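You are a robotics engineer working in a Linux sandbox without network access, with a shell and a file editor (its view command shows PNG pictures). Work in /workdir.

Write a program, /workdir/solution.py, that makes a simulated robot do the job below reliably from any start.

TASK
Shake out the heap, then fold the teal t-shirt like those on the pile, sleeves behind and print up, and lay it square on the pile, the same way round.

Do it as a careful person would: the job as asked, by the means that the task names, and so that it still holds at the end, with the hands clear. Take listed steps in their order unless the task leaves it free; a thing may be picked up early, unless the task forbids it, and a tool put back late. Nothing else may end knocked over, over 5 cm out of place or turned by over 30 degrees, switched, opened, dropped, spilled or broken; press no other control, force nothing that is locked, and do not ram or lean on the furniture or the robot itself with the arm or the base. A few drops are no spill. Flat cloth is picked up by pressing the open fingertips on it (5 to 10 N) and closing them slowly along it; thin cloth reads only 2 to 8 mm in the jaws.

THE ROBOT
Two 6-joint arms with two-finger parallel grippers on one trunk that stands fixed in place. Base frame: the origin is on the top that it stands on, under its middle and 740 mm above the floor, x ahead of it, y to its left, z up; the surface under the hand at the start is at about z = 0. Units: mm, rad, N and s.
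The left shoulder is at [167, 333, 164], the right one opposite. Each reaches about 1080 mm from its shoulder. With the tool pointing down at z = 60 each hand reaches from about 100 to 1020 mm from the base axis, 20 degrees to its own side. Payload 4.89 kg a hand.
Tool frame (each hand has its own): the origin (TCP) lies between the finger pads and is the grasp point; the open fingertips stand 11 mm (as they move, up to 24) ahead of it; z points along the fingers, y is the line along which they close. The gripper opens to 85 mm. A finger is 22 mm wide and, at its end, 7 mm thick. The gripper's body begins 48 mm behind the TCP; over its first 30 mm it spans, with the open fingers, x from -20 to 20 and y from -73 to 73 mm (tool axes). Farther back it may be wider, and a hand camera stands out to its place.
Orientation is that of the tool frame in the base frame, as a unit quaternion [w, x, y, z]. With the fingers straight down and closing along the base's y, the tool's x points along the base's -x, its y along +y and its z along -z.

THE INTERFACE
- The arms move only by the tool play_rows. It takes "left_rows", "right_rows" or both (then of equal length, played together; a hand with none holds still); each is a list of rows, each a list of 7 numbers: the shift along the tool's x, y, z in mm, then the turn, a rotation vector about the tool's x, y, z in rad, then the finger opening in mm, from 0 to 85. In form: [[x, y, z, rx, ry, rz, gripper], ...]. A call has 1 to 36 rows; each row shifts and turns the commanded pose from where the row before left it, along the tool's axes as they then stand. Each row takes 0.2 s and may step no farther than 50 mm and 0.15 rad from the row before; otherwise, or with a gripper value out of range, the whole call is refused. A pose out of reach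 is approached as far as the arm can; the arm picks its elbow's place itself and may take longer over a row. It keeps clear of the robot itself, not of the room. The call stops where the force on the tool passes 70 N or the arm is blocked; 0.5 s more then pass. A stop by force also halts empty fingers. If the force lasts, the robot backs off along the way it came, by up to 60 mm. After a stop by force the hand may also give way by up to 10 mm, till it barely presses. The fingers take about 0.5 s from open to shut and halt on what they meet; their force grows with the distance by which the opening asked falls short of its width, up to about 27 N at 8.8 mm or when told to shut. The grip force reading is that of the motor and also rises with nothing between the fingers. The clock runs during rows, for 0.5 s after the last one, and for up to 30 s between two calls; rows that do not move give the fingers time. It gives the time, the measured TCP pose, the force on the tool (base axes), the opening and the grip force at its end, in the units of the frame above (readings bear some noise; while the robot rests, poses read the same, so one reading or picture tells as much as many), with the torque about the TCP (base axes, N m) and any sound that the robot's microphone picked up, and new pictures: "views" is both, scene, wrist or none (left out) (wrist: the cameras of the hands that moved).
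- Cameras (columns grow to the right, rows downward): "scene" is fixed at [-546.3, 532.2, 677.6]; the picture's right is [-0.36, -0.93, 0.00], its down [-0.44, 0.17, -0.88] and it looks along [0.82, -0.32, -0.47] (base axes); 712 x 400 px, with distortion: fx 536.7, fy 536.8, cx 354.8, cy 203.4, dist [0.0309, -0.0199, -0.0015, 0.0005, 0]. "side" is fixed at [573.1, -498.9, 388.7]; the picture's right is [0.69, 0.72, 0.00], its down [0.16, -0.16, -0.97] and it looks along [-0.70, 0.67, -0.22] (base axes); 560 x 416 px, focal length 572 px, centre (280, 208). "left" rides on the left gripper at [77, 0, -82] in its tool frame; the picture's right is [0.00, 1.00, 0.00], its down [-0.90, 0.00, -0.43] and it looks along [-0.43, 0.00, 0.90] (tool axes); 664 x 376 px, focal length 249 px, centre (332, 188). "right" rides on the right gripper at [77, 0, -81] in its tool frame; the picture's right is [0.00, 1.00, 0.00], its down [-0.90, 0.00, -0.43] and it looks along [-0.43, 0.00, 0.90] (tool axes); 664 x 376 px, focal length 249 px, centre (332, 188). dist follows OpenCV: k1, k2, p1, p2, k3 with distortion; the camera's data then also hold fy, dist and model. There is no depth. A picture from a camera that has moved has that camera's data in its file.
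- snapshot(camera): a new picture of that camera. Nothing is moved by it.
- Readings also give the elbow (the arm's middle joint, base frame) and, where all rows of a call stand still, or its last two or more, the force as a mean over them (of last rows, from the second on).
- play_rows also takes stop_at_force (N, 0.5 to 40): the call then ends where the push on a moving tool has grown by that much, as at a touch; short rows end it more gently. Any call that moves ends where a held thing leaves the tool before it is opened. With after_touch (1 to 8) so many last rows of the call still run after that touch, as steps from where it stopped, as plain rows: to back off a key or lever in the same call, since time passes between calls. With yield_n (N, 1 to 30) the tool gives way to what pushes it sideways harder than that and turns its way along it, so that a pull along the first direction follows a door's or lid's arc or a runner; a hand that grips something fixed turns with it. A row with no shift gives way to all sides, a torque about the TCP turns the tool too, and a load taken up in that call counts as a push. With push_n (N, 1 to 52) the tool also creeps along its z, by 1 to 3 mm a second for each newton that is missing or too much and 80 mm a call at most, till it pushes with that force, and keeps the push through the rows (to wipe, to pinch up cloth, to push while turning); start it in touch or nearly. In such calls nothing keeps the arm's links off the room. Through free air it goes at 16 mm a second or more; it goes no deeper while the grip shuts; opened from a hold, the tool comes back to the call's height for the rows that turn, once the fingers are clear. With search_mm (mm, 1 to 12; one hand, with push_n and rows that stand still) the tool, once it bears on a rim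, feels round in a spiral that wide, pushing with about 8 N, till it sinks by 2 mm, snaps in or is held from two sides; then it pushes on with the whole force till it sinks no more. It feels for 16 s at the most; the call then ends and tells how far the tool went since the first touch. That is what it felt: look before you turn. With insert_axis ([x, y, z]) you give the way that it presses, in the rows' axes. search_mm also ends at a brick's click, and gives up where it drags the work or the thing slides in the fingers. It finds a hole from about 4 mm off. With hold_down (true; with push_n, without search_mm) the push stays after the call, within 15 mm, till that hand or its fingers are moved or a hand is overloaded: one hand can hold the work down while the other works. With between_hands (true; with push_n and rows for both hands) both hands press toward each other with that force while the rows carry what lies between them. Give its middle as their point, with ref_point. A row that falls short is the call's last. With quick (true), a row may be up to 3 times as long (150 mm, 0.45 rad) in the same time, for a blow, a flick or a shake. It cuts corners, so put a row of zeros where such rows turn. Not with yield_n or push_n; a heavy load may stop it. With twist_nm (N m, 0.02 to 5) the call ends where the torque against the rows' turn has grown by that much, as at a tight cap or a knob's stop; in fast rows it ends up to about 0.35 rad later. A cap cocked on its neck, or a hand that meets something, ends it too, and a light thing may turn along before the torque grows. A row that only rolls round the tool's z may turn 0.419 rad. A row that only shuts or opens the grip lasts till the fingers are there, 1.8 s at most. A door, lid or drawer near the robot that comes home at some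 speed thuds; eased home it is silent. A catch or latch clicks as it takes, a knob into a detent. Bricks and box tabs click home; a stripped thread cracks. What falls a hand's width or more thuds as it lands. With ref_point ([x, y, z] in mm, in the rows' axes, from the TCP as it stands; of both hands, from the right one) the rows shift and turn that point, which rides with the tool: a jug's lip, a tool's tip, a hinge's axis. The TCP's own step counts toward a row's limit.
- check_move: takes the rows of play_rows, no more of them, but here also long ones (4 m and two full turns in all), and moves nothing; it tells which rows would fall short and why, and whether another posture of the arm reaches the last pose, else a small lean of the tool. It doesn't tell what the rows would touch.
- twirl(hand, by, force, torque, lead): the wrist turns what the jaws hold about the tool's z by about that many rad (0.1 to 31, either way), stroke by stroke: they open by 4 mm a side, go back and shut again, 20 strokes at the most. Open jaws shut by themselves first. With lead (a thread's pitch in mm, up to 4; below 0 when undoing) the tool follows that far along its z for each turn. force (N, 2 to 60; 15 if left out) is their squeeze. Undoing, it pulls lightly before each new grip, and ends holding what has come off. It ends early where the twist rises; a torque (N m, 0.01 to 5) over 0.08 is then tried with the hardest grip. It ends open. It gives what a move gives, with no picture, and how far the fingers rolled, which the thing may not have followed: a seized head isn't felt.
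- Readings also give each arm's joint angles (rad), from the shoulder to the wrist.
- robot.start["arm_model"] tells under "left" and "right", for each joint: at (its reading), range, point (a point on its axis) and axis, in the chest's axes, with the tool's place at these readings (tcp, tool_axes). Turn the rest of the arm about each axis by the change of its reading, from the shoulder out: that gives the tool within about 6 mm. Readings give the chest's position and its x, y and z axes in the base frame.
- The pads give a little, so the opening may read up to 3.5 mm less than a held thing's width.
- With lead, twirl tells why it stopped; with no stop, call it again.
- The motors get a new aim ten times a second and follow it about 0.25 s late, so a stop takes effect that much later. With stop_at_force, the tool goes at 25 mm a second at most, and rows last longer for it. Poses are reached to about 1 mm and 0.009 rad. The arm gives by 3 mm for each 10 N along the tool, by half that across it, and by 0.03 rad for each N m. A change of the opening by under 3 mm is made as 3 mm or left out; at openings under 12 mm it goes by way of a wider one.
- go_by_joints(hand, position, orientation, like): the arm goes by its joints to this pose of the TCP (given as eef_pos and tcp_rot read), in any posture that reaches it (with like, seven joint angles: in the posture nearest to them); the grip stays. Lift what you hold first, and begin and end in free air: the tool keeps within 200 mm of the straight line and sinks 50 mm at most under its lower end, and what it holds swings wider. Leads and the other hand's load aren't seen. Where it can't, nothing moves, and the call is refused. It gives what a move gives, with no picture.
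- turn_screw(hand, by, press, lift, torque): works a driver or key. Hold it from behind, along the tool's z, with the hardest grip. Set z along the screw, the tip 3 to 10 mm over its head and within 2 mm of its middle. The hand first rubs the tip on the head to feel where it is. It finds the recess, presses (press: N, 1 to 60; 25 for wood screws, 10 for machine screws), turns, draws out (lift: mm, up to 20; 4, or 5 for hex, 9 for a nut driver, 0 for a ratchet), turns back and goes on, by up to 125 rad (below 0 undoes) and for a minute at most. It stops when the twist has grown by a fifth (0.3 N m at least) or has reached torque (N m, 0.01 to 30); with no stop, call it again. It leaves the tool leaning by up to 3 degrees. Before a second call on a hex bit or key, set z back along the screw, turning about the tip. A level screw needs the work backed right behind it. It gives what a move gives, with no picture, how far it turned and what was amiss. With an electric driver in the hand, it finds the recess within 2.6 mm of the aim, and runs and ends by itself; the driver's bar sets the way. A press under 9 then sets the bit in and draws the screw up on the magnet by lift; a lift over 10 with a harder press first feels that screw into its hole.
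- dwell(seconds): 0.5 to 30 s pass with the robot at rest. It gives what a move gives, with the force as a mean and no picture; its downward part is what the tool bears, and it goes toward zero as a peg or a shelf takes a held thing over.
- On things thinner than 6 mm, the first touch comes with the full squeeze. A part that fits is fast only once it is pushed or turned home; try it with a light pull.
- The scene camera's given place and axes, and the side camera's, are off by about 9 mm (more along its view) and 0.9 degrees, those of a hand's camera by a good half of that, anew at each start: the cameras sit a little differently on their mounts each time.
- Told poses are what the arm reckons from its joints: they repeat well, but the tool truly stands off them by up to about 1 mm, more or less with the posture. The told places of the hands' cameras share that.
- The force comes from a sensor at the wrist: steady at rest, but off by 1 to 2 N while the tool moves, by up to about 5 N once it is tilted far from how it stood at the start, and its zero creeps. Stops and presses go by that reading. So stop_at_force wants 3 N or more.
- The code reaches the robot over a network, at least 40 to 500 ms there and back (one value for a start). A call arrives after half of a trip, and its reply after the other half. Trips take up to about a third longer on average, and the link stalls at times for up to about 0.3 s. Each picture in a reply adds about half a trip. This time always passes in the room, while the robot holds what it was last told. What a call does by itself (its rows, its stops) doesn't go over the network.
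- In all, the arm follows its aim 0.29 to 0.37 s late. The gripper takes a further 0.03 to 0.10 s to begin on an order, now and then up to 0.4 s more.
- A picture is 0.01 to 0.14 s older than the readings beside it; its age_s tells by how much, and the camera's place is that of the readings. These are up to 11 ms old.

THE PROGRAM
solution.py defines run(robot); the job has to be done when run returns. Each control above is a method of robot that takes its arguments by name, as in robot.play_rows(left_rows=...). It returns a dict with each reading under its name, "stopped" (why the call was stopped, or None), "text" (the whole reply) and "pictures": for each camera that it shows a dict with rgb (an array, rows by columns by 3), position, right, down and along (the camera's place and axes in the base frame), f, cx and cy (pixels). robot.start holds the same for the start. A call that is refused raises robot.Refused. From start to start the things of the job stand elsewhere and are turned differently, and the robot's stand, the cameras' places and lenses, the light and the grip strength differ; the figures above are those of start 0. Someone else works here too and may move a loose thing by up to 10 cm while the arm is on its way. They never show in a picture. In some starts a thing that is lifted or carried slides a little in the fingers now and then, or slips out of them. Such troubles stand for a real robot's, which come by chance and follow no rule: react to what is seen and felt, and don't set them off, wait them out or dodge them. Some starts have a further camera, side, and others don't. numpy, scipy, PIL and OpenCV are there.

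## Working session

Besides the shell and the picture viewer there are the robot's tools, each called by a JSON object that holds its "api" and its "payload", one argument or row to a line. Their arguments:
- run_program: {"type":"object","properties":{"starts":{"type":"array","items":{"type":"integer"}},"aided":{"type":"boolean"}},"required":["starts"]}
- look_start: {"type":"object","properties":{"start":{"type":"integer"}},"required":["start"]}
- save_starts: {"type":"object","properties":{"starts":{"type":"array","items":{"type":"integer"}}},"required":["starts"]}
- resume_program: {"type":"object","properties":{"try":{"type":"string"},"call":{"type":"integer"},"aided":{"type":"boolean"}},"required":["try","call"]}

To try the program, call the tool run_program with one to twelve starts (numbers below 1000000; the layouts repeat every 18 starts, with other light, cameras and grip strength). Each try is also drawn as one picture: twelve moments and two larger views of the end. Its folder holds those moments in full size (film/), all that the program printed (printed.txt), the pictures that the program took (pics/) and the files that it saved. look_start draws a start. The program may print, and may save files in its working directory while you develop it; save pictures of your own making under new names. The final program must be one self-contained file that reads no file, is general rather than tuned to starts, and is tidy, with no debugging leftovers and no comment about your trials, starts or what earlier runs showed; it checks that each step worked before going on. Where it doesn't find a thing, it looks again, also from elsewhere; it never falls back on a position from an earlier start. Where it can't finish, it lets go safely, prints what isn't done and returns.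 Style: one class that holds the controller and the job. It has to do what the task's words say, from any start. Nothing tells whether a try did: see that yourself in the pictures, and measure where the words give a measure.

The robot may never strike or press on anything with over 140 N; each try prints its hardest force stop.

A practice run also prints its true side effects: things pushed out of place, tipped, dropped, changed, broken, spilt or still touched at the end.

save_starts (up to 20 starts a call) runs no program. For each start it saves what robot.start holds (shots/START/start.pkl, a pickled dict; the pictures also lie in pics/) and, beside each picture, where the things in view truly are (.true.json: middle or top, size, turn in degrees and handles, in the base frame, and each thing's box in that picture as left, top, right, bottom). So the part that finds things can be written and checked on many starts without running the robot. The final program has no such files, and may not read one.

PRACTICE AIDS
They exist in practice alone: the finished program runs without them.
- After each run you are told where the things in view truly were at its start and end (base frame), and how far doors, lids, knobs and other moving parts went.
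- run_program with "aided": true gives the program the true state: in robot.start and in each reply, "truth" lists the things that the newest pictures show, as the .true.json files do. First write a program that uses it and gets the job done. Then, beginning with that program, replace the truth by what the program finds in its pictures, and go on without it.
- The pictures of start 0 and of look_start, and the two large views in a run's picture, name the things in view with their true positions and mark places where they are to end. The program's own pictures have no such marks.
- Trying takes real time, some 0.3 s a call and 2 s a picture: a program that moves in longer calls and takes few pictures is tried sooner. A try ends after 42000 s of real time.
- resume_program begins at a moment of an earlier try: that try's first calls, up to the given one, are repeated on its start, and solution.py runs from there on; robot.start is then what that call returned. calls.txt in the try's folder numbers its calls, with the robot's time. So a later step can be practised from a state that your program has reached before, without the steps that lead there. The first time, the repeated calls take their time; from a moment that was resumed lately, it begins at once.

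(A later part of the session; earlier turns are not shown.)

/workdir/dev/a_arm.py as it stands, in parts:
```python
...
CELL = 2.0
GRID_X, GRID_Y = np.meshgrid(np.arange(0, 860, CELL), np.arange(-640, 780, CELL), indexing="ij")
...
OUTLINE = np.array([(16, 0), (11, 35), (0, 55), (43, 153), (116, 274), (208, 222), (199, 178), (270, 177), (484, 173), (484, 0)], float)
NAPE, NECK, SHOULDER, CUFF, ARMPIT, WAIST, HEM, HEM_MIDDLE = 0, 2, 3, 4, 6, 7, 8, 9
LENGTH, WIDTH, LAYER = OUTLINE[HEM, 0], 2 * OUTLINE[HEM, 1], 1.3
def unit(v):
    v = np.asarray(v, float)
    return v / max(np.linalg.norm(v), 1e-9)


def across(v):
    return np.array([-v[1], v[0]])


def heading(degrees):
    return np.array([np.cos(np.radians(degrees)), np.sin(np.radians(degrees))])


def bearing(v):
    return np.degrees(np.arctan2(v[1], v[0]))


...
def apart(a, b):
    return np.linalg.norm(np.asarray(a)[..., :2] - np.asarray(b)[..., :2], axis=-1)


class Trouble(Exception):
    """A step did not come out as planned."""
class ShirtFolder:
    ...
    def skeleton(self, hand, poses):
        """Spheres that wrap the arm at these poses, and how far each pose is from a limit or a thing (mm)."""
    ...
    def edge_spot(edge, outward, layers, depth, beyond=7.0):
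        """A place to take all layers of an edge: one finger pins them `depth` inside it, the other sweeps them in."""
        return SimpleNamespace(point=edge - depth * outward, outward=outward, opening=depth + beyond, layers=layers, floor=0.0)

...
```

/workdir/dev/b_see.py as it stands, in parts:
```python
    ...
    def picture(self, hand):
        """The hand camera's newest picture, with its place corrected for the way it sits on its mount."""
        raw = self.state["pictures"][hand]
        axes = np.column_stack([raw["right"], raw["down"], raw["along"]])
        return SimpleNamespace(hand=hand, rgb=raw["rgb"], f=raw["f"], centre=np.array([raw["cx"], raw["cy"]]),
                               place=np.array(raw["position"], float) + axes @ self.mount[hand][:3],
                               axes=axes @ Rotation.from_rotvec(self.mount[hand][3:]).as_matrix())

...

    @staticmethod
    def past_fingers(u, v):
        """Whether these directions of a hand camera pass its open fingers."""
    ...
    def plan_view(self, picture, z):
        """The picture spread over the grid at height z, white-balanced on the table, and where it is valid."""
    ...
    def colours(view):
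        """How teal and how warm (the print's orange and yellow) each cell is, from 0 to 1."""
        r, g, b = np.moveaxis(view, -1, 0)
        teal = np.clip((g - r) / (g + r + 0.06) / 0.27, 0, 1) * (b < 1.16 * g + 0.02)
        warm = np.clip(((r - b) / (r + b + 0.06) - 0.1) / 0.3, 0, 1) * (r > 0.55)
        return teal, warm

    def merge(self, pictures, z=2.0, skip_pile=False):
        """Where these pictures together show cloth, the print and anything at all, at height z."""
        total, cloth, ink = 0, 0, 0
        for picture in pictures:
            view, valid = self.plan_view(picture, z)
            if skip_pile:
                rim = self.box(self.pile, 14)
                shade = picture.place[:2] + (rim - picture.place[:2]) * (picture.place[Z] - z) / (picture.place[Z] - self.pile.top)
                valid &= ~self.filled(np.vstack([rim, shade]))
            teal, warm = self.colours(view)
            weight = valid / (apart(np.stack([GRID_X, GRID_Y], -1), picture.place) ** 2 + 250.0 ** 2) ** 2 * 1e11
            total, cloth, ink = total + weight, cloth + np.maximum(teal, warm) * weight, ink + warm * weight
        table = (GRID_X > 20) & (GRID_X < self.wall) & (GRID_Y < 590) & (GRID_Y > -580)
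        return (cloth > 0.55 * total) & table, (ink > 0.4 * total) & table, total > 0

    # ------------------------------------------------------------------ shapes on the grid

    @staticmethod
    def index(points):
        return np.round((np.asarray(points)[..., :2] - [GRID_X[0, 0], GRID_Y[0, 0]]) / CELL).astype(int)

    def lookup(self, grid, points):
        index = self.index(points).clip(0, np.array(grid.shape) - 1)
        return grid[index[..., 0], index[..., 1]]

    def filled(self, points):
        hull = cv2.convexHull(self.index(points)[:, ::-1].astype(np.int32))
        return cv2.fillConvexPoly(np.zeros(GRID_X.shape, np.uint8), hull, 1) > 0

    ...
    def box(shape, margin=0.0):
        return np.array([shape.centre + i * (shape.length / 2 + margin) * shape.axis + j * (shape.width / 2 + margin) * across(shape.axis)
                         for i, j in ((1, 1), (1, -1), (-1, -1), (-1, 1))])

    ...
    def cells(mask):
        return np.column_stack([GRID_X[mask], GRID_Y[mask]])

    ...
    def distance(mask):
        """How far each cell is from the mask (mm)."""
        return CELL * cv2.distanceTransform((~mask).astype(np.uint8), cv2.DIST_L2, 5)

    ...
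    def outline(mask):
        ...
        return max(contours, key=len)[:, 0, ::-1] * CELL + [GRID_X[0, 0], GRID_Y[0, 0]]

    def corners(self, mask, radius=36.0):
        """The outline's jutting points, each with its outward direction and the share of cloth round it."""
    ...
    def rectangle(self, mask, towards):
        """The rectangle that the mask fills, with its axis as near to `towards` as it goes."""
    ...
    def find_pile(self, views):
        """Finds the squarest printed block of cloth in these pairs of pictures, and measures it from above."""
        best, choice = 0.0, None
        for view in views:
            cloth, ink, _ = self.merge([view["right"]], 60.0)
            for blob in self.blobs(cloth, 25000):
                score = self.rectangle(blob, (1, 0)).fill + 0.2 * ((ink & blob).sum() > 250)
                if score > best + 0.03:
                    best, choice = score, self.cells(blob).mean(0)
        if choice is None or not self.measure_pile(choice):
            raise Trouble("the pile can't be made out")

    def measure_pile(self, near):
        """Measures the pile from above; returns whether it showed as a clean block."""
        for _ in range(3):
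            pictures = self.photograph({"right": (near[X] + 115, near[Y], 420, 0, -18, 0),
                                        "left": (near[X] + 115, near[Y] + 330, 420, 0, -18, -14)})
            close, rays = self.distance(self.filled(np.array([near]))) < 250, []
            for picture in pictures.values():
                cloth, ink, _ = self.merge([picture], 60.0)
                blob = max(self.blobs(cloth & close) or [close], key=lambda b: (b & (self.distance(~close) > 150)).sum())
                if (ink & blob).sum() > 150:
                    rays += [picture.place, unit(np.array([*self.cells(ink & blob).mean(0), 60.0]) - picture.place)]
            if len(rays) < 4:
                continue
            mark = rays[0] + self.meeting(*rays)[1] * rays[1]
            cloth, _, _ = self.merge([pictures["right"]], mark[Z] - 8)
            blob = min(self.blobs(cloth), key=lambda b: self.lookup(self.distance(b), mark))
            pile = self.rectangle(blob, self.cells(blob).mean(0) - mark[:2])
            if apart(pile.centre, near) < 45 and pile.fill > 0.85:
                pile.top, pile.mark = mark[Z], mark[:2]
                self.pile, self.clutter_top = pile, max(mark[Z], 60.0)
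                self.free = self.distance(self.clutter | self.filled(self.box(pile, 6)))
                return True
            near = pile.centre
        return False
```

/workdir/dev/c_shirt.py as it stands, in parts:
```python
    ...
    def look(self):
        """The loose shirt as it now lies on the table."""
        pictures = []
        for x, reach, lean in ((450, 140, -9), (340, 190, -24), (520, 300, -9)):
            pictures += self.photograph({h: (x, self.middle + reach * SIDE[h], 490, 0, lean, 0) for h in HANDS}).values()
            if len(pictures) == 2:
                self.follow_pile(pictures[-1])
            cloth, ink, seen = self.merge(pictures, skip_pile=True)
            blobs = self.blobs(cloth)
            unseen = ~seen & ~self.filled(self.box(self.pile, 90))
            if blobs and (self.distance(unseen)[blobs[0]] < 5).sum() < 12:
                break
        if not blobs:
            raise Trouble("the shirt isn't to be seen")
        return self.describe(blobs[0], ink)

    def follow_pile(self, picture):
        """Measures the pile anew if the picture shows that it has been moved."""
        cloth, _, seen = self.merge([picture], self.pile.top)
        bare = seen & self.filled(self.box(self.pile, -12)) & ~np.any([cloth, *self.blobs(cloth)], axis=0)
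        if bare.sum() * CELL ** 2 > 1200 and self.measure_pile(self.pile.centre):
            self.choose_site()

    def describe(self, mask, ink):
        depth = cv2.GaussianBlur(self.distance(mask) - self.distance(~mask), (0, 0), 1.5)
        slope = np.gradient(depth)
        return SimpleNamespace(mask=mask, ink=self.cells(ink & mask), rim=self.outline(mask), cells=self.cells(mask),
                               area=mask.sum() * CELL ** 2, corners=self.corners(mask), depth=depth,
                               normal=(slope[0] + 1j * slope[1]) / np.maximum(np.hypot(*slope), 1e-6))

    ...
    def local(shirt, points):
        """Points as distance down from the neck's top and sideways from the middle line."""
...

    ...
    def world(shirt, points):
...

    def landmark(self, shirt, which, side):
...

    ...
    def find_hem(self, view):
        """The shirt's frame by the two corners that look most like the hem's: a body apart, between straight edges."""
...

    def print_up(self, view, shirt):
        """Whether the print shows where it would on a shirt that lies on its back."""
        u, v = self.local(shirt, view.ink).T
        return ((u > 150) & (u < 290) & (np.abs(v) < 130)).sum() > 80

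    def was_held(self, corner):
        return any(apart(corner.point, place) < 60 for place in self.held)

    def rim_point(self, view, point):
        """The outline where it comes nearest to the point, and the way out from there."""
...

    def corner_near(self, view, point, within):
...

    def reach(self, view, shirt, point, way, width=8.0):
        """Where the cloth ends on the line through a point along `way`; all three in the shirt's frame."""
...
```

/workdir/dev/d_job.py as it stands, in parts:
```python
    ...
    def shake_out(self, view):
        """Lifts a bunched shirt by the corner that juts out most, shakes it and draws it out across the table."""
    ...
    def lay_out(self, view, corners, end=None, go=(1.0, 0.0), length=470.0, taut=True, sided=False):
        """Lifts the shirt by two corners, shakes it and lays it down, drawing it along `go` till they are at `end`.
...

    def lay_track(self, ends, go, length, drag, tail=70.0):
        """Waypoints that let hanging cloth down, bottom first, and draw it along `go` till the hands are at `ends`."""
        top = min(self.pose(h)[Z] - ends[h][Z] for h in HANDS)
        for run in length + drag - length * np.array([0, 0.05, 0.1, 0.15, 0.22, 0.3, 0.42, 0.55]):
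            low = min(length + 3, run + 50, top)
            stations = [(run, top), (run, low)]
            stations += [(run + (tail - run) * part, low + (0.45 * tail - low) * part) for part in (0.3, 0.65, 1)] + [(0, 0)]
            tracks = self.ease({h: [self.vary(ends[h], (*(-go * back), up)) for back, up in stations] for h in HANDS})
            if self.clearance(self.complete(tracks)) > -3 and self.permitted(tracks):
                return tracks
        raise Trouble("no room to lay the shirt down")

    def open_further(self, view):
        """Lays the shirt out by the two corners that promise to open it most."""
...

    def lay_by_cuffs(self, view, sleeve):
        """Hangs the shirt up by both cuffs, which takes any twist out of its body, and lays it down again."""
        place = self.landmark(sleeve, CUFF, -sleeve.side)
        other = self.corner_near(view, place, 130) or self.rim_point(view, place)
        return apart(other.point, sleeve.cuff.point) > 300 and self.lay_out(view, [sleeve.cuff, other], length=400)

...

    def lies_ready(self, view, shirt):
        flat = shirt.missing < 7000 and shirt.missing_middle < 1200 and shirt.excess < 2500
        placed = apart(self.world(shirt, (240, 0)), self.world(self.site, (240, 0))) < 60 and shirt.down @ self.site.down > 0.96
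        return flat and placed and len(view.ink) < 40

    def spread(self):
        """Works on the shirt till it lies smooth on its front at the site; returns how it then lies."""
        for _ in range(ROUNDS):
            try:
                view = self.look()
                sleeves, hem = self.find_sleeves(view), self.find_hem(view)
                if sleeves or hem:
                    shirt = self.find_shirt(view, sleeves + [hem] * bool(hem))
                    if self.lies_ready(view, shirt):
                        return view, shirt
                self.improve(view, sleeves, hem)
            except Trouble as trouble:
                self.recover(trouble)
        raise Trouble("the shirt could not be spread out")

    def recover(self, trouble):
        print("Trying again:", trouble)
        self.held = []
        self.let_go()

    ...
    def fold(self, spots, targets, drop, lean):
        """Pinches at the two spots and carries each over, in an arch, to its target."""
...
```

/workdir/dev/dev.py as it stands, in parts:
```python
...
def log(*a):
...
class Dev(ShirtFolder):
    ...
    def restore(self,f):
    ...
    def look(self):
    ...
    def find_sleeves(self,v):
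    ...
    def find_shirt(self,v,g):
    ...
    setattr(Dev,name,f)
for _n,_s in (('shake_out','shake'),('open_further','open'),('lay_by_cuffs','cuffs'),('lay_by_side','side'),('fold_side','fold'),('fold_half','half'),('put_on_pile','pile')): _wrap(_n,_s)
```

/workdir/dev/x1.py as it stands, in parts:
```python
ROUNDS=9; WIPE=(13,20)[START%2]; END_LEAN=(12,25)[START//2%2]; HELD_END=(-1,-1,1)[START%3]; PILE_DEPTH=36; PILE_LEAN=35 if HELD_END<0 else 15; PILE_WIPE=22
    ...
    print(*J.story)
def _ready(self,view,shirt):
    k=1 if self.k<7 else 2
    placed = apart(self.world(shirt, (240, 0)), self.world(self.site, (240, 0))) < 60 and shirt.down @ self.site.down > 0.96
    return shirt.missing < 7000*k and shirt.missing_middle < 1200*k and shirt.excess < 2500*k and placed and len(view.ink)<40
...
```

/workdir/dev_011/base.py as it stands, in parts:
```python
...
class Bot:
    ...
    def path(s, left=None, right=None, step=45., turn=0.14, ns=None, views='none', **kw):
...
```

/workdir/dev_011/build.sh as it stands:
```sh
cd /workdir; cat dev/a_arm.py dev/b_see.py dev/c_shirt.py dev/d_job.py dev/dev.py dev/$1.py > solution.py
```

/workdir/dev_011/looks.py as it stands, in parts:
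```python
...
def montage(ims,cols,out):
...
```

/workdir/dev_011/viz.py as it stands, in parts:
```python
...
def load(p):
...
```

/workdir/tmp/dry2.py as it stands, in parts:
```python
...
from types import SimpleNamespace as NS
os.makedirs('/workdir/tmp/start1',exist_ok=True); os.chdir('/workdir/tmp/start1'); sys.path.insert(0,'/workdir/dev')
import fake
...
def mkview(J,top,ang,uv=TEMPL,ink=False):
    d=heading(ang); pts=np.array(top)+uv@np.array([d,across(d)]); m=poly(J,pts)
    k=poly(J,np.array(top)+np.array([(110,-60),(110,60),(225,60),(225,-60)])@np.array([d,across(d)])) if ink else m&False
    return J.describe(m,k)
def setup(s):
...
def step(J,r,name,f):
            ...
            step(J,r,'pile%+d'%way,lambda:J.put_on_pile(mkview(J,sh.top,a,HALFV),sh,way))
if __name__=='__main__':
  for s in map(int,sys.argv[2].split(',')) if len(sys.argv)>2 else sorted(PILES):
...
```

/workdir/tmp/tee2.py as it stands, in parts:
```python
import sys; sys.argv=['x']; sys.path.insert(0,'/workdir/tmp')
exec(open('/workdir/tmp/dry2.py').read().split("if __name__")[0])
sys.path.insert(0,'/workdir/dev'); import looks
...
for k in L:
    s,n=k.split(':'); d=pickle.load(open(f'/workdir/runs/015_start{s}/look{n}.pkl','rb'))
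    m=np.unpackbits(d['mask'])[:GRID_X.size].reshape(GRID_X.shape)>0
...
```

View /workdir/tmp/a.png

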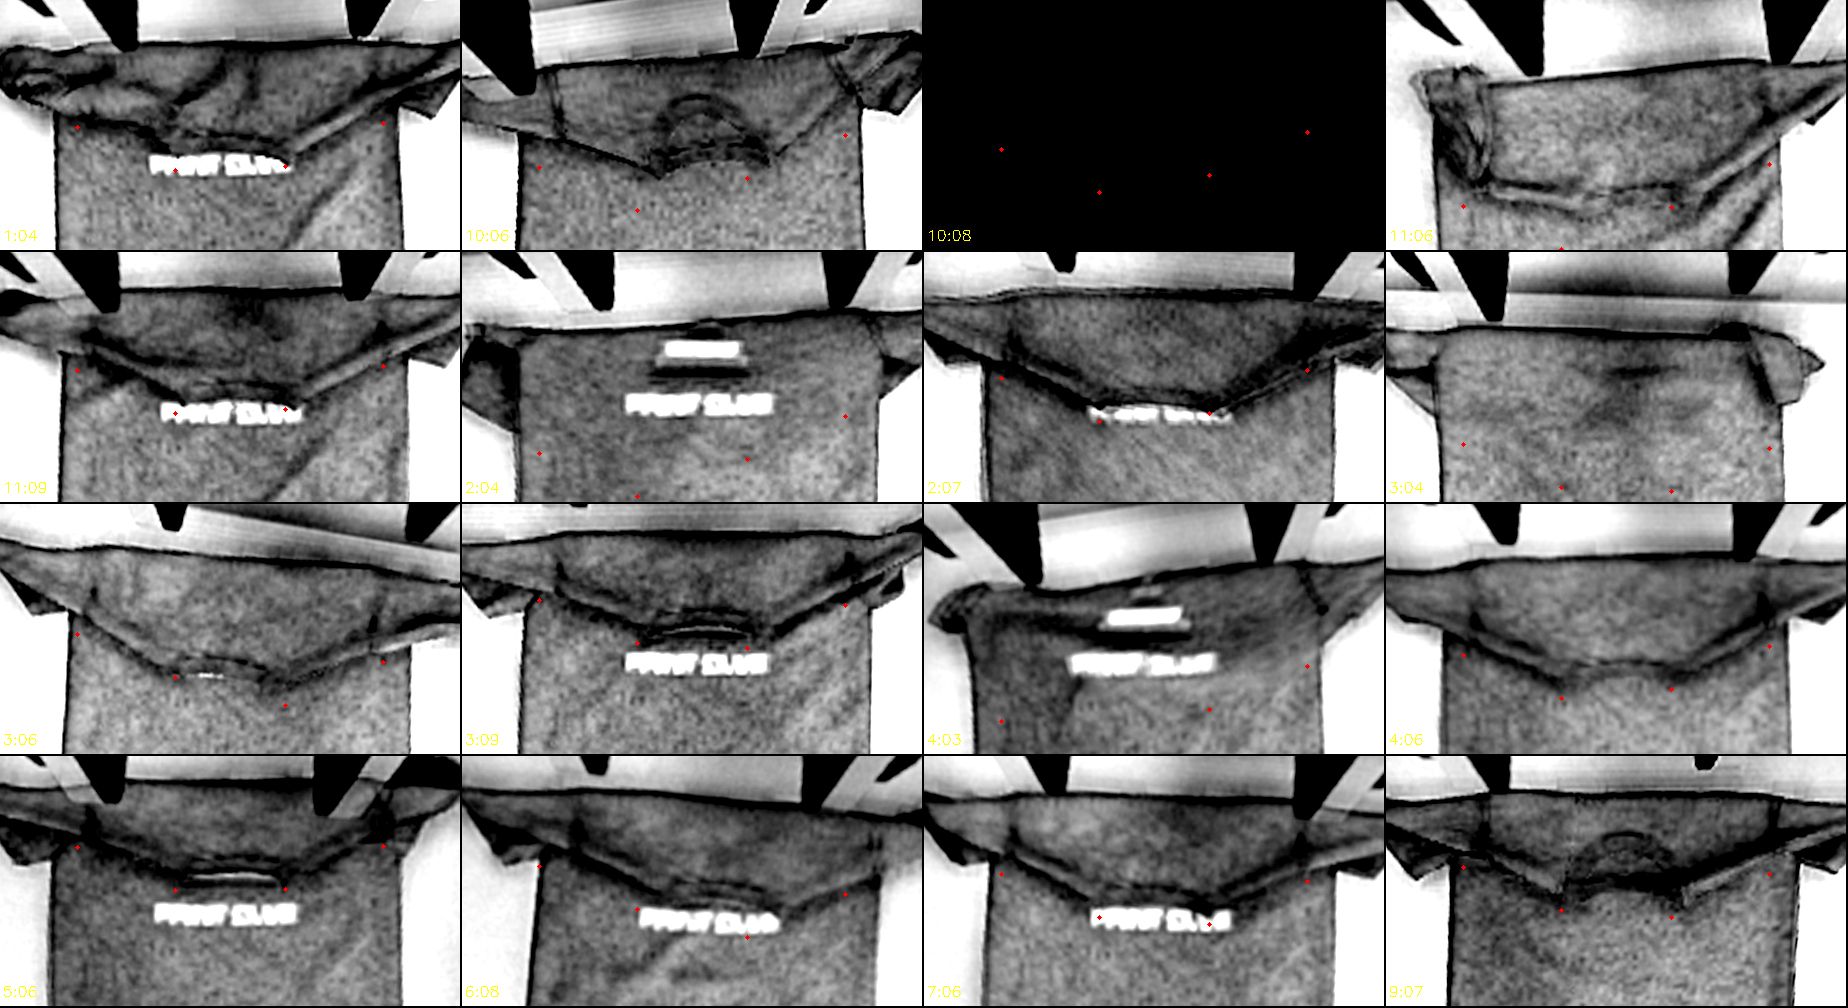

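```bash
cd /workdir; cp -r dev dev_015; python3 - <<'E'
import re
p='/workdir/dev/b_see.py'; s=open(p).read()
old=s[s.index('    def merge('):s.index('    # ------------------------------------------------------------------ shapes on the grid')]
new='''    def merge(self, pictures, z=2.0, skip_pile=False):
        """What these pictures together show at height z: cloth, the print's warm colours, and the colour of each cell."""
        total, layers = 0, 0
        for picture in pictures:
            view, valid = self.plan_view(picture, z)
            if skip_pile:
                rim = self.box(self.pile, 14)
                shade = picture.place[:2] + (rim - picture.place[:2]) * (picture.place[Z] - z) / (picture.place[Z] - self.pile.top)
                valid &= ~self.filled(np.vstack([rim, shade]))
            teal, warm = self.colours(view)
            weight = valid / (apart(np.stack([GRID_X, GRID_Y], -1), picture.place) ** 2 + 250.0 ** 2) ** 2 * 1e11
            total, layers = total + weight, layers + np.dstack([np.maximum(teal, warm), warm, view]) * weight[..., None]
        mean = layers / np.maximum(total, 1e-9)[..., None]
        table = (GRID_X > 20) & (GRID_X < self.wall) & (GRID_Y < 590) & (GRID_Y > -580)
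        return SimpleNamespace(cloth=(mean[..., 0] > 0.55) & table, warm=(mean[..., 1] > 0.4) & table, seen=total > 0, colour=mean[..., 2:])

'''
s=s.replace(old,new)
s=s.replace('''            cloth, ink, _ = self.merge([view["right"]], 60.0)
            for blob in self.blobs(cloth, 25000):
                score = self.rectangle(blob, (1, 0)).fill + 0.2 * ((ink & blob).sum() > 250)''','''            plan = self.merge([view["right"]], 60.0)
            for blob in self.blobs(plan.cloth, 25000):
                score = self.rectangle(blob, (1, 0)).fill + 0.2 * ((plan.warm & blob).sum() > 250)''')
s=s.replace('''                cloth, ink, _ = self.merge([picture], 60.0)
                blob = max(self.blobs(cloth & close) or [close], key=lambda b: (b & (self.distance(~close) > 150)).sum())
                if (ink & blob).sum() > 150:
                    rays += [picture.place, unit(np.array([*self.cells(ink & blob).mean(0), 60.0]) - picture.place)]''','''                plan = self.merge([picture], 60.0)
                blob = max(self.blobs(plan.cloth & close) or [close], key=lambda b: (b & (self.distance(~close) > 150)).sum())
                if (plan.warm & blob).sum() > 150:
                    rays += [picture.place, unit(np.array([*self.cells(plan.warm & blob).mean(0), 60.0]) - picture.place)]''')
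s=s.replace('''            cloth, _, _ = self.merge([pictures["right"]], mark[Z] - 8)
            blob = min(self.blobs(cloth),''','''            blob = min(self.blobs(self.merge([pictures["right"]], mark[Z] - 8).cloth),''')
open(p,'w').write(s)

p='/workdir/dev/c_shirt.py'; s=open(p).read()
s=s.replace('''            cloth, ink, seen = self.merge(pictures, skip_pile=True)
            blobs = self.blobs(cloth)
            unseen = ~seen &''','''            plan = self.merge(pictures, skip_pile=True)
            blobs = self.blobs(plan.cloth)
            unseen = ~plan.seen &''')
s=s.replace("return self.describe(blobs[0], ink)","return self.describe(blobs[0], plan.colour)")
s=s.replace('''        cloth, _, seen = self.merge([picture], self.pile.top)
        bare = seen & self.filled(self.box(self.pile, -12)) & ~np.any([cloth, *self.blobs(cloth)], axis=0)''','''        plan = self.merge([picture], self.pile.top)
        bare = plan.seen & self.filled(self.box(self.pile, -12)) & ~np.any([plan.cloth, *self.blobs(plan.cloth)], axis=0)''')
old=s[s.index('    def describe('):s.index('    @staticmethod\n    def local(')]
new='''    def describe(self, mask, colour):
        depth = cv2.GaussianBlur(self.distance(mask) - self.distance(~mask), (0, 0), 1.5)
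        slope = np.gradient(depth)
        red, teal = colour[..., 0], colour[..., 1:].mean(-1) + 0.02
        return SimpleNamespace(mask=mask, rim=self.outline(mask), cells=self.cells(mask), area=mask.sum() * CELL ** 2,
                               ink=self.cells((red > np.median(red[mask]) + 0.3) & (depth < -12)),
                               shade=np.log(teal / np.median(teal[mask])).clip(-0.4, 0.15), corners=self.corners(mask),
                               depth=depth, normal=(slope[0] + 1j * slope[1]) / np.maximum(np.hypot(*slope), 1e-6))

'''
s=s.replace(old,new)
old=s[s.index('    def print_up('):s.index('    def was_held(')]
new='''    def find_cuffs(self, view, shirt):
        """The outline's two points that lie farthest out to the sides, at the shoulders' end of the shirt."""
        u, v = self.local(shirt, view.rim).T
        return {side: self.rim_point(view, view.rim[(side * v - 0.15 * u - 0.5 * np.maximum(u - 220, 0)).argmax()]) for side in (1, -1)}

    def find_flap(self, view, shirt):
        """The flap that the shoulders form when a shirt has hung by its cuffs, or None if they aren't turned over so.

        It gives two points of the crease, and two of the flap's edge if that shows as a dark line on top.
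        """
        crease = {side: self.reach(view, shirt, np.array([300, 90 * side]), np.array([-1, 0])) for side in (1, -1)}
        depths = [point[0] for point in crease.values()]
        if min(depths) < 70 or max(depths) > 195 or np.ptp(depths) > 45:
            return None
        edges, contrasts = {}, []
        for side, (depth, middle) in crease.items():
            lines = np.array(list(itertools.product(np.arange(2 * depth - 60, 2 * depth - 4, 2), np.arange(0.2, 0.7, 0.06))))
            out = np.arange(-16, 50, 2.0)
            points = np.stack(np.broadcast_arrays(lines[:, :1] - lines[:, 1:] * out, middle + side * out), -1)
            line, *beyond = (self.lookup(view.shade, self.world(shirt, points + [gap, 0])).mean(1) for gap in (0, 8, 13, 18))
            contrast = np.min(beyond, 0) - line
            edges[side] = self.world(shirt, (lines[contrast.argmax(), 0], middle))
            contrasts.append(contrast.max())
        return SimpleNamespace(crease={side: self.world(shirt, point) for side, point in crease.items()}, edges=edges,
                               on_top=np.mean(contrasts) > 0.075, contrasts=contrasts)

    def print_up(self, view, shirt):
        """Whether some of the print shows where it would on a shirt that lies on its back."""
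        u, v = self.local(shirt, view.ink).T
        return ((u > 150) & (u < 300) & (np.abs(v) < 120)).sum() > 15

'''
s=s.replace(old,new)
open(p,'w').write(s)
E
sed -i 's/return J.describe(m,k)/c=np.dstack([0.15+0.8*k,0.5+0*k,0.5+0*k]); return J.describe(m,c)/' tmp/dry2.py
sh dev/build.sh x1
cat > tmp/tee3.py <<'E'
import sys; sys.argv=['x']; sys.path.insert(0,'/workdir/tmp')
exec(open('/workdir/tmp/dry2.py').read().split("if __name__")[0])
sys.path.insert(0,'/workdir/dev'); import looks
def loadview(J,f):
    d=pickle.load(open(f,'rb')); J.restore(f)
    pics=[NS(rgb=c['rgb'],place=c['position'],axes=np.column_stack([c['right'],c['down'],c['along']]),f=c['f'],centre=np.array([c['cx'],c['cy']])) for c in d['pics']]
    plan=J.merge(pics,skip_pile=True); return d,J.describe(J.blobs(plan.cloth)[0],plan.colour)
if __name__=='__main__':
  r,J=setup(5); ims=[]
  L='1:04 10:06 10:08 11:06 11:09 2:04 2:07 3:04 3:06 3:09 4:03 4:06 5:06 6:08 7:06 9:07 5:03 7:03 4:07 5:07'.split()
  for k in L:
    s,n=k.split(':'); d,v=loadview(J,f'/workdir/runs/015_start{s}/look{n}.pkl'); h=ShirtFolder.find_hem(J,v)
    fl=J.find_flap(v,h); cu=J.find_cuffs(v,h)
    print(k,'up',J.print_up(v,h),len(v.ink),fl and (np.round(fl.contrasts,2),fl.on_top),[J.local(h,c.point).round().tolist() for c in cu.values()])
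    U,V=np.meshgrid(np.arange(90,340,1.0),np.arange(-230,230,1.0),indexing='ij'); P=J.world(h,np.stack([U,V],-1))
    t=cv2.cvtColor(np.clip(170+J.lookup(v.shade,P)*420,0,255).astype(np.uint8),cv2.COLOR_GRAY2RGB)
    for p in list(fl.edges.values())+list(fl.crease.values()) if fl else []:
        q=J.local(h,p); cv2.circle(t,(int(230+q[1]),int(q[0]-90)),2,(255,0,0),-1)
    cv2.putText(t,k,(2,240),0,0.5,(255,0,0),1); ims.append(t)
  looks.montage(ims,4,'/workdir/tmp/a.png')
E
python3 tmp/tee3.py
```

```text
1:04 up True 590 (array([0.17, 0.14]), np.True_) [[128.0, 264.0], [151.0, -231.0]]
10:06 up False 0 (array([0.08, 0.15]), np.True_) [[141.0, 255.0], [183.0, -265.0]]
10:08 up True 49 (array([0.16, 0.15]), np.True_) [[147.0, 280.0], [160.0, -266.0]]
11:06 up False 0 (array([0.15, 0.14]), np.True_) [[148.0, 267.0], [167.0, -191.0]]
11:09 up True 620 (array([0.14, 0.12]), np.True_) [[123.0, 270.0], [147.0, -247.0]]
2:04 up True 1833 (array([0.04, 0.03]), np.False_) [[157.0, 292.0], [222.0, -239.0]]
2:07 up True 398 (array([0.11, 0.13]), np.True_) [[142.0, 281.0], [137.0, -267.0]]
3:04 up False 0 (array([0.03, 0.05]), np.False_) [[199.0, 206.0], [177.0, -270.0]]
3:06 up False 0 (array([0.1 , 0.13]), np.True_) [[203.0, 272.0], [124.0, -255.0]]
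3:09 up True 1169 (array([0.23, 0.13]), np.True_) [[106.0, 251.0], [135.0, -265.0]]
4:03 up True 1851 (array([0.06, 0.02]), np.False_) [[145.0, 256.0], [201.0, -212.0]]
4:06 up False 0 (array([0.1 , 0.13]), np.True_) [[144.0, 271.0], [162.0, -265.0]]
5:06 up True 1322 (array([0.12, 0.1 ]), np.True_) [[111.0, 236.0], [120.0, -265.0]]
6:08 up True 680 (array([0.08, 0.13]), np.True_) [[147.0, 286.0], [124.0, -240.0]]
7:06 up True 665 (array([0.1 , 0.14]), np.True_) [[160.0, 280.0], [127.0, -255.0]]
9:07 up False 0 (array([0.29, 0.1 ]), np.True_) [[139.0, 280.0], [133.0, -262.0]]
5:03 up True 1589 None [[131.0, 275.0], [225.0, -189.0]]
7:03 up True 1199 None [[220.0, 239.0], [213.0, -210.0]]
4:07 up True 1528 (array([0.26, 0.13]), np.True_) [[148.0, 272.0], [121.0, -265.0]]
5:07 up False 0 (array([0.08, 0.02]), np.False_) [[112.0, 216.0], [120.0, -277.0]]
```

View /workdir/tmp/a.png

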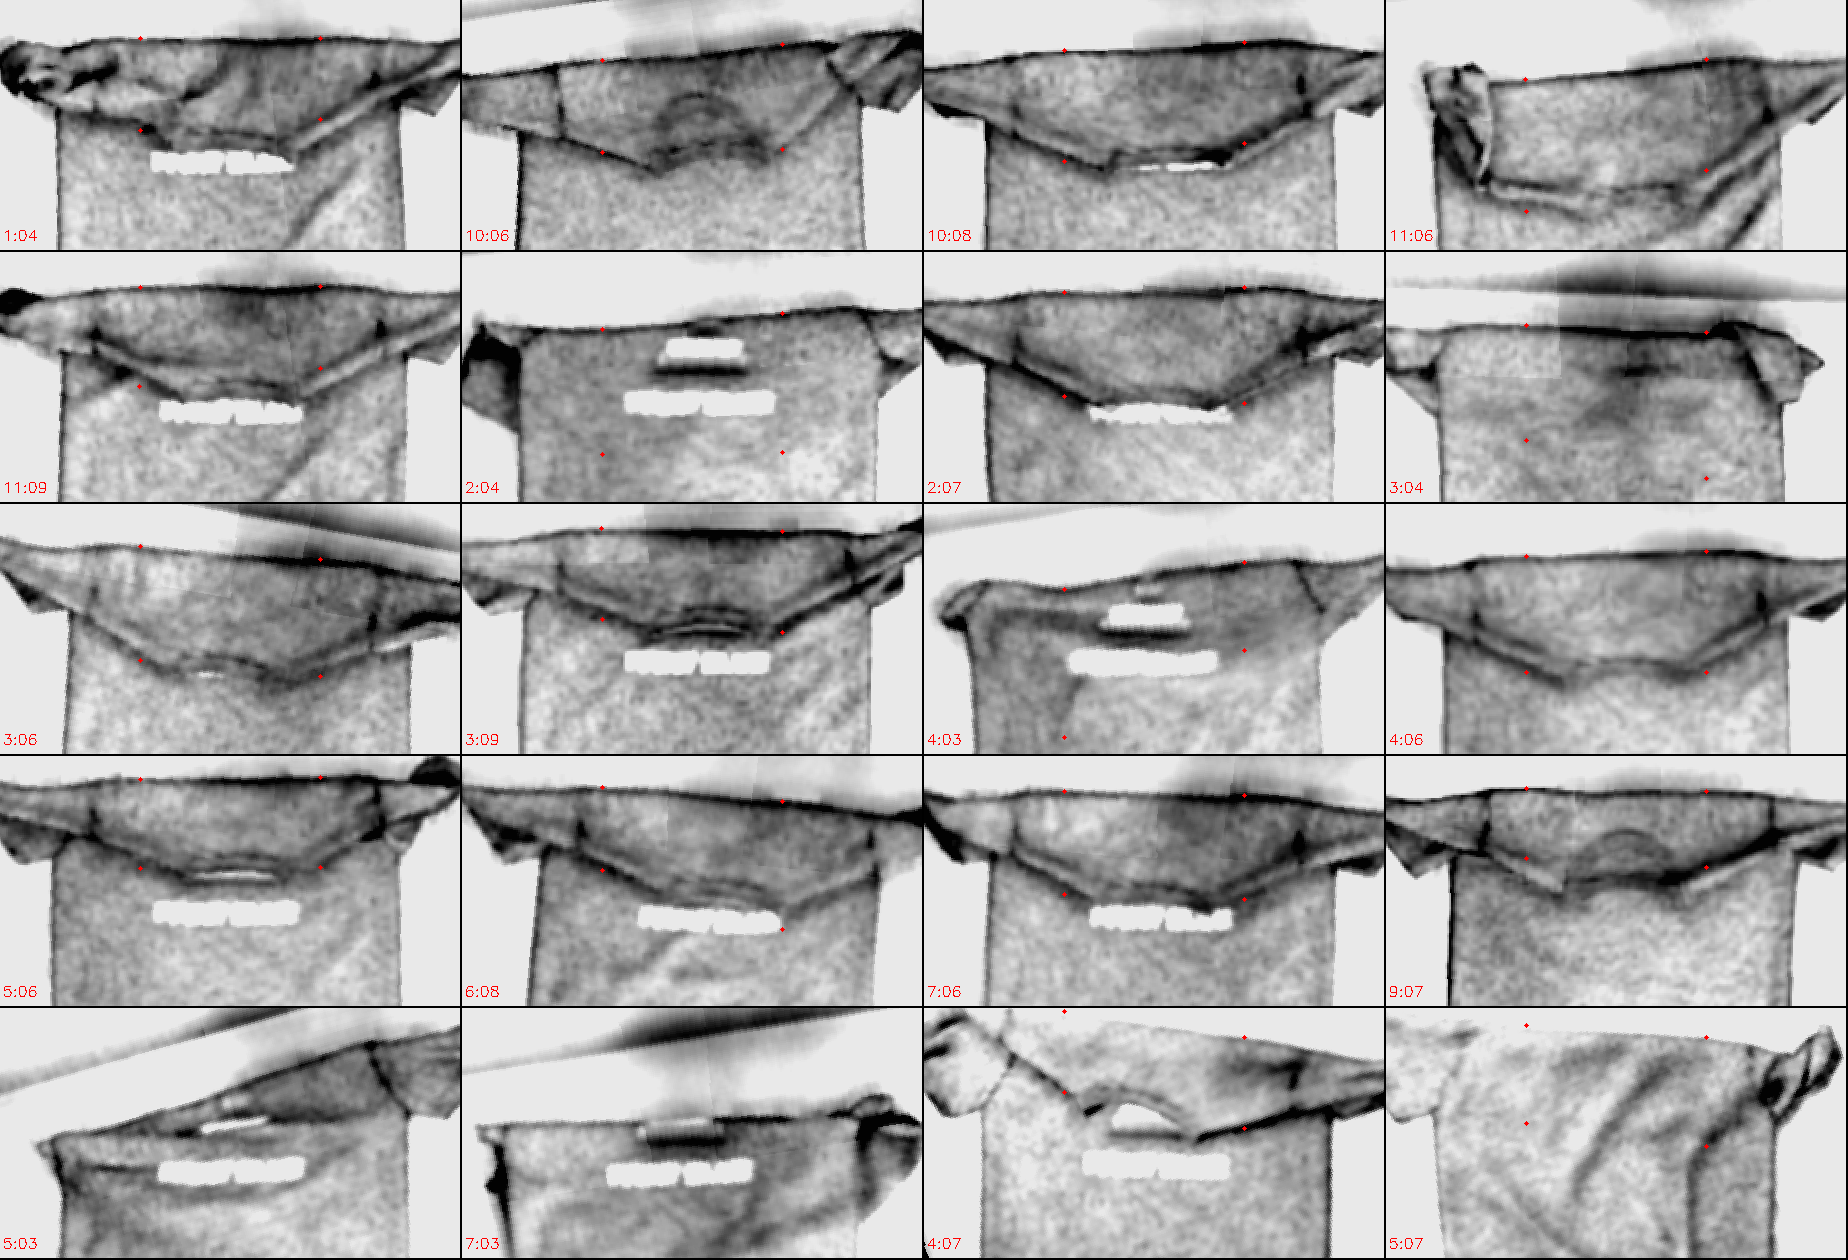

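```bash
cd /workdir; python3 - <<'E'
p='/workdir/dev/c_shirt.py'; s=open(p).read()
s=s.replace('''        return SimpleNamespace(mask=mask, rim=self.outline(mask), cells=self.cells(mask), area=mask.sum() * CELL ** 2,
                               ink=self.cells((red > np.median(red[mask]) + 0.3) & (depth < -12)),
                               shade=np.log(teal / np.median(teal[mask])).clip(-0.4, 0.15), corners=self.corners(mask),
''','''        ink = (red > np.median(red[mask]) + 0.3) & (depth < -12)
        shade = np.log(teal / np.median(teal[mask])).clip(-0.4, 0.15) * (self.distance(ink) > 3)
        return SimpleNamespace(mask=mask, rim=self.outline(mask), cells=self.cells(mask), area=mask.sum() * CELL ** 2,
                               ink=self.cells(ink), shade=shade, corners=self.corners(mask),
''')
open(p,'w').write(s)

p='/workdir/dev/d_job.py'; s=open(p).read()
old=s[s.index('    def lay_by_cuffs('):s.index('    def lies_ready(')]
new='''    def lay_by_diagonal(self, view, hem):
        """Hangs the shirt up by a cuff and the hem's opposite corner, so that the other sleeve falls free."""
        cuffs = self.find_cuffs(view, hem)
        sides = sorted(cuffs, key=lambda side: apart(cuffs[side].point, self.landmark(hem, CUFF, side)))
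        return any(self.lay_out(view, [cuffs[side], hem.corners[-side]]) for side in sides)

    def lay_by_cuffs(self, view, cuffs, flip, face_up):
        """Hangs the shirt up by both cuffs and lays it down again, turned over if `flip`.

        It goes to the site if it comes to lie on its front and the arms can turn it that far; else it is laid
        crosswise, from where either hand can take either cuff.
        """
        places = [(self.world(self.site, (OUTLINE[CUFF, 0], 0)), -self.site.down)] * (face_up == flip) + self.stopovers(face_up == flip)
        return any(self.lay_out(view, [cuffs[1], cuffs[-1]][::1 if flip else -1], end, go, 380, sided=True) for end, go in places)

    def stopovers(self, face_down):
        ahead = [(np.array([min(self.wall - 150, 610), self.middle]), heading(0))] * (not face_down)
        middle = np.array([min(self.wall - 50, 720) - OUTLINE[CUFF, 1], self.middle])
        return ahead + [(middle + CROSS_SHIFT * heading(angle), heading(angle)) for angle in CROSS]

    def lay_by_sleeve(self, view, sleeve):
        """Takes the shirt by the cuff of a flat sleeve and by whatever lies where the other cuff should."""
        place = self.landmark(sleeve, CUFF, -sleeve.side)
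        cuffs = {sleeve.side: sleeve.cuff, -sleeve.side: self.corner_near(view, place, 130) or self.rim_point(view, place)}
        return apart(cuffs[1].point, cuffs[-1].point) > 300 and self.lay_by_cuffs(view, cuffs, True, self.print_up(view, sleeve))

    def unfold(self, flap):
        """Turns the flap of the shoulders, which lies on top of the body, forward onto the table."""
        down = across(unit(flap.crease[-1] - flap.crease[1]))
        spots, targets = [], []
        for side, edge in flap.edges.items():
            spot = self.flap_spot(edge, down, side)
            spots.append(spot)
            targets.append(spot.point - down * (2 * (spot.point - flap.crease[side]) @ down + UNFOLD_PULL))
        self.fold(spots, targets, UNFOLD_DROP, UNFOLD_LEAN)

    def improve(self, view):
        """Does the one thing that brings the shirt nearer to lying flat on its front at the site.

        Returns the shirt's frame if there is nothing left to do.
        """
        sleeves, hem = self.find_sleeves(view), self.find_hem(view)
        if sleeves or hem:
            shirt = self.find_shirt(view, sleeves + [hem] * bool(hem))
            if self.lies_ready(view, shirt):
                return shirt
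        if hem:
            cuffs, flap, face_up = self.find_cuffs(view, hem), self.find_flap(view, hem), self.print_up(view, hem)
            if min(side * self.local(hem, cuff.point)[1] for side, cuff in cuffs.items()) > 228:
                on_top = bool(flap and flap.on_top)
                if on_top and (face_up or self.at_site(hem)):
                    return self.unfold(flap)
                if self.lay_by_cuffs(view, cuffs, not on_top, face_up):
                    return None
        if any(self.lay_by_sleeve(view, sleeve) for sleeve in sleeves) or (hem and self.lay_by_diagonal(view, hem)):
            return None
        if view.area < 60000 and max(apart(c.point, view.rim).max() for c in view.corners) < 330 and len(self.held) != 1:
            return self.shake_out(view)
        return self.open_further(view)

    def at_site(self, shirt):
        return apart(self.world(shirt, (240, 0)), self.world(self.site, (240, 0))) < 60 and shirt.down @ self.site.down > 0.95

'''
s=s.replace(old,new)
old=s[s.index('    def lies_ready('):s.index('    def recover(')]
new='''    def lies_ready(self, view, shirt):
        flat = shirt.missing < 9000 and shirt.missing_middle < 1500 and shirt.excess < 3000
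        return flat and self.at_site(shirt) and not self.print_up(view, shirt)

    def spread(self):
        """Works on the shirt till it lies smooth on its front at the site; returns how it then lies."""
        for _ in range(ROUNDS):
            try:
                view = self.look()
                shirt = self.improve(view)
                if shirt:
                    return view, shirt
            except Trouble as trouble:
                self.recover(trouble)
        raise Trouble("the shirt could not be spread out")

    def flap_spot(self, edge, down, side):
        spot = self.edge_spot(edge, down, 1, 28, 0.0)
        spot.floor = 3 * LAYER
        return spot

'''
s=s.replace(old,new)
open(p,'w').write(s)
p='/workdir/dev/dev.py'; s=open(p).read()
s=s.replace("('lay_by_side','side')","('lay_by_diagonal','diag'),('unfold','unfold')")
s=s.replace("    def lay_track(","""    def find_flap(self,v,h):
        f=super().find_flap(v,h); log('flap',f and (np.round(f.contrasts,2).tolist(),[self.local(h,p).round().tolist() for p in (*f.crease.values(),*f.edges.values())]),'up',self.print_up(v,h)); return f
    def lay_track(""")
open(p,'w').write(s)
p='/workdir/dev/x1.py'; s=open(p).read()
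s=s[:s.index('def _ready')]
s="CROSS=(90,-90); CROSS_SHIFT=120; UNFOLD_PULL=15; UNFOLD_DROP=10; UNFOLD_LEAN=20\n"+s
open(p,'w').write(s)
E
sh dev/build.sh x1
cat > tmp/dry3.py <<'E'
import sys; A=sys.argv[1:]; sys.argv=['x']; sys.path.insert(0,'/workdir/tmp')
exec(open('/workdir/tmp/dry2.py').read().split("if __name__")[0])
TEE=np.array([(122,274),(205,222),(199,178),(484,173),(484,-173),(199,-178),(205,-222),(122,-274)],float)
def tee(J,end,go,uv=TEE):
    sh=NS(top=np.array(end)+122*np.array(go),down=-np.array(go)); v=mkview(J,sh.top,bearing(sh.down),uv); return v,sh,J.find_cuffs(v,sh)
def lay(J,r,name,src,dst,flip):
    v,sh,c=tee(J,*src)
    return step(J,r,name,lambda:J.lay_out(v,[c[1],c[-1]][::1 if flip else -1],dst[0],dst[1],380,sided=True))
if __name__=='__main__':
  for s in map(int,A[0].split(',')):
    r,J=setup(s); print('\ns',s,'site',J.site.top,round(bearing(J.site.down)),'mid',J.middle,end='')
    site=(J.world(J.site,(116,0)),-J.site.down); far=(np.array([min(J.wall-65,680),J.middle]),heading(0))
    ahead,*cross=J.stopovers(False)
    lay(J,r,'far>site',far,site,True); lay(J,r,'site>ahead',site,ahead,True)
    for k,c in enumerate(cross):
        print('\n   cross',c[0].round(),round(bearing(c[1])),end='')
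        for flip in (0,1): lay(J,r,'far>c f%d'%flip,far,c,flip)
        for flip in (0,1): lay(J,r,'c>site f%d'%flip,c,site,flip)
  print()
E
time python3 tmp/dry3.py 5,0,4,7
```

```text
s 5 site [220. 100.] -15 mid 58.0 far>site: rl0/0>5/7[382] site>ahead: lr0/0>0/0[420]
   cross [446. 178.] 90 far>c f0:FAIL no room to lay the shirt down far>c f1: rl0/0>5/12[420] c>site f0: rl24/0>2/7[382] c>site f1: rl0/0>4/8[382]
   cross [446. -62.] -90 far>c f0:FAIL no room to lay the shirt down far>c f1: rl0/0>2/4[420] c>site f0: rl0/0>3/4[382] c>site f1: rl0/0>2/9[382]
s 0 site [170. 200.] -25 mid 168.0 far>site: rl0/0>10/2[363] site>ahead: lr0/0>1/0[420]
   cross [411. 288.] 90 far>c f0: lr0/0>24/15[306] far>c f1: rl0/24>22/37[420] c>site f0:NO c>site f1: rl11/36>8/2[363]
   cross [411.  48.] -90 far>c f0:FAIL no room to lay the shirt down far>c f1: rl0/0>0/4[336] c>site f0: rl0/0>7/3[363] c>site f1: rl0/0>22/4[363]
s 4 site [220. 130.] -25 mid 76.0 far>site: rl0/0>1/11[363] site>ahead: lr0/0>0/0[420]
   cross [446. 196.] 90 far>c f0:FAIL no room to lay the shirt down far>c f1: rl0/0>8/20[420] c>site f0: rl24/0>0/8[363] c>site f1: rl11/12>4/7[363]
   cross [446. -44.] -90 far>c f0:FAIL no room to lay the shirt down far>c f1: rl0/0>3/8[420] c>site f0: rl0/0>1/10[363] c>site f1: rl0/0>0/8[363]
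s 7 site [210. 220.] -25 mid 184.0 far>site: rl0/0>1/7[363] site>ahead: lr0/0>16/2[420]
   cross [446. 304.] 90 far>c f0: lr0/0>22/20[363] far>c f1: rl0/0>17/27[420] c>site f0: rl36/24>3/6[363] c>site f1: rl23/36>1/7[363]
   cross [446.  64.] -90 far>c f0: lr0/0>2/9[211] far>c f1: rl0/0>3/1[336] c>site f0: rl0/0>2/7[363] c>site f1: rl0/0>0/7[363]solution.py:588: RuntimeWarning: overflow encountered in multiply
  return CELL * cv2.distanceTransform((~mask).astype(np.uint8), cv2.DIST_L2, 5)

real	0m43.192s
user	0m42.361s
sys	0m0.565s
```

```bash
cd /workdir; cat > tmp/t1.py <<'E'
import sys; sys.argv=['x']; sys.path.insert(0,'/workdir/tmp')
exec(open('/workdir/tmp/dry2.py').read().split("if __name__")[0])
r,J=setup(0)
# best margin of the left arm over yaw/lean at given places
import itertools
for z in (400,200,20):
  print('z',z)
  for y in (480,420,360,300,240,120,0,-60,-120,-180):
    row=[]
    for x in (140,170,200,230,260):
        out=''
        for lean in (0,12,24,36):
            P=np.array([[x,y,z,yaw,*(lean*heading(a)),0] for yaw in (-90,0,90,180) for a in range(0,360,45)],float)
            m=J.skeleton('left',P)[2].reshape(4,-1).max(1)
            if (m>3).sum()>=3: out='%d'%lean; break
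        row.append(out or '-')
    print('  y',y,*['%3s'%a for a in row])
E
python3 tmp/t1.py
```

```text
z 400
  y 480  24  12  12  12  12
  y 420  36  24  12  12  12
  y 360  24  12  12   0   0
  y 300  12  12   0   0   0
  y 240   0   0   0   0   0
  y 120   0   0   0   0   0
  y 0   0   0   0   0   0
  y -60   0   0   0   0   0
  y -120   0   0   0   0   0
  y -180   0   0   0   0   0
z 200
  y 480  36  24  24  24  12
  y 420  36  24  12  12  12
  y 360  24  12  12   0   0
  y 300  12  12   0   0   0
  y 240   0   0   0   0   0
  y 120   0   0   0   0   0
  y 0  12   0   0   0   0
  y -60   0   0   0   0   0
  y -120   0   0   0   0   0
  y -180   0   0   0   0   0
z 20
  y 480   -   -   -   -   -
  y 420   -   -   -   -   -
  y 360   -  36  24  24  12
  y 300  36  36  24  24  12
  y 240  24  12  12  12   0
  y 120   0   0   0   0   0
  y 0  12   0   0   0   0
  y -60  12   0   0   0   0
  y -120   0   0   0   0   0
  y -180   0   0   0   -   -
```

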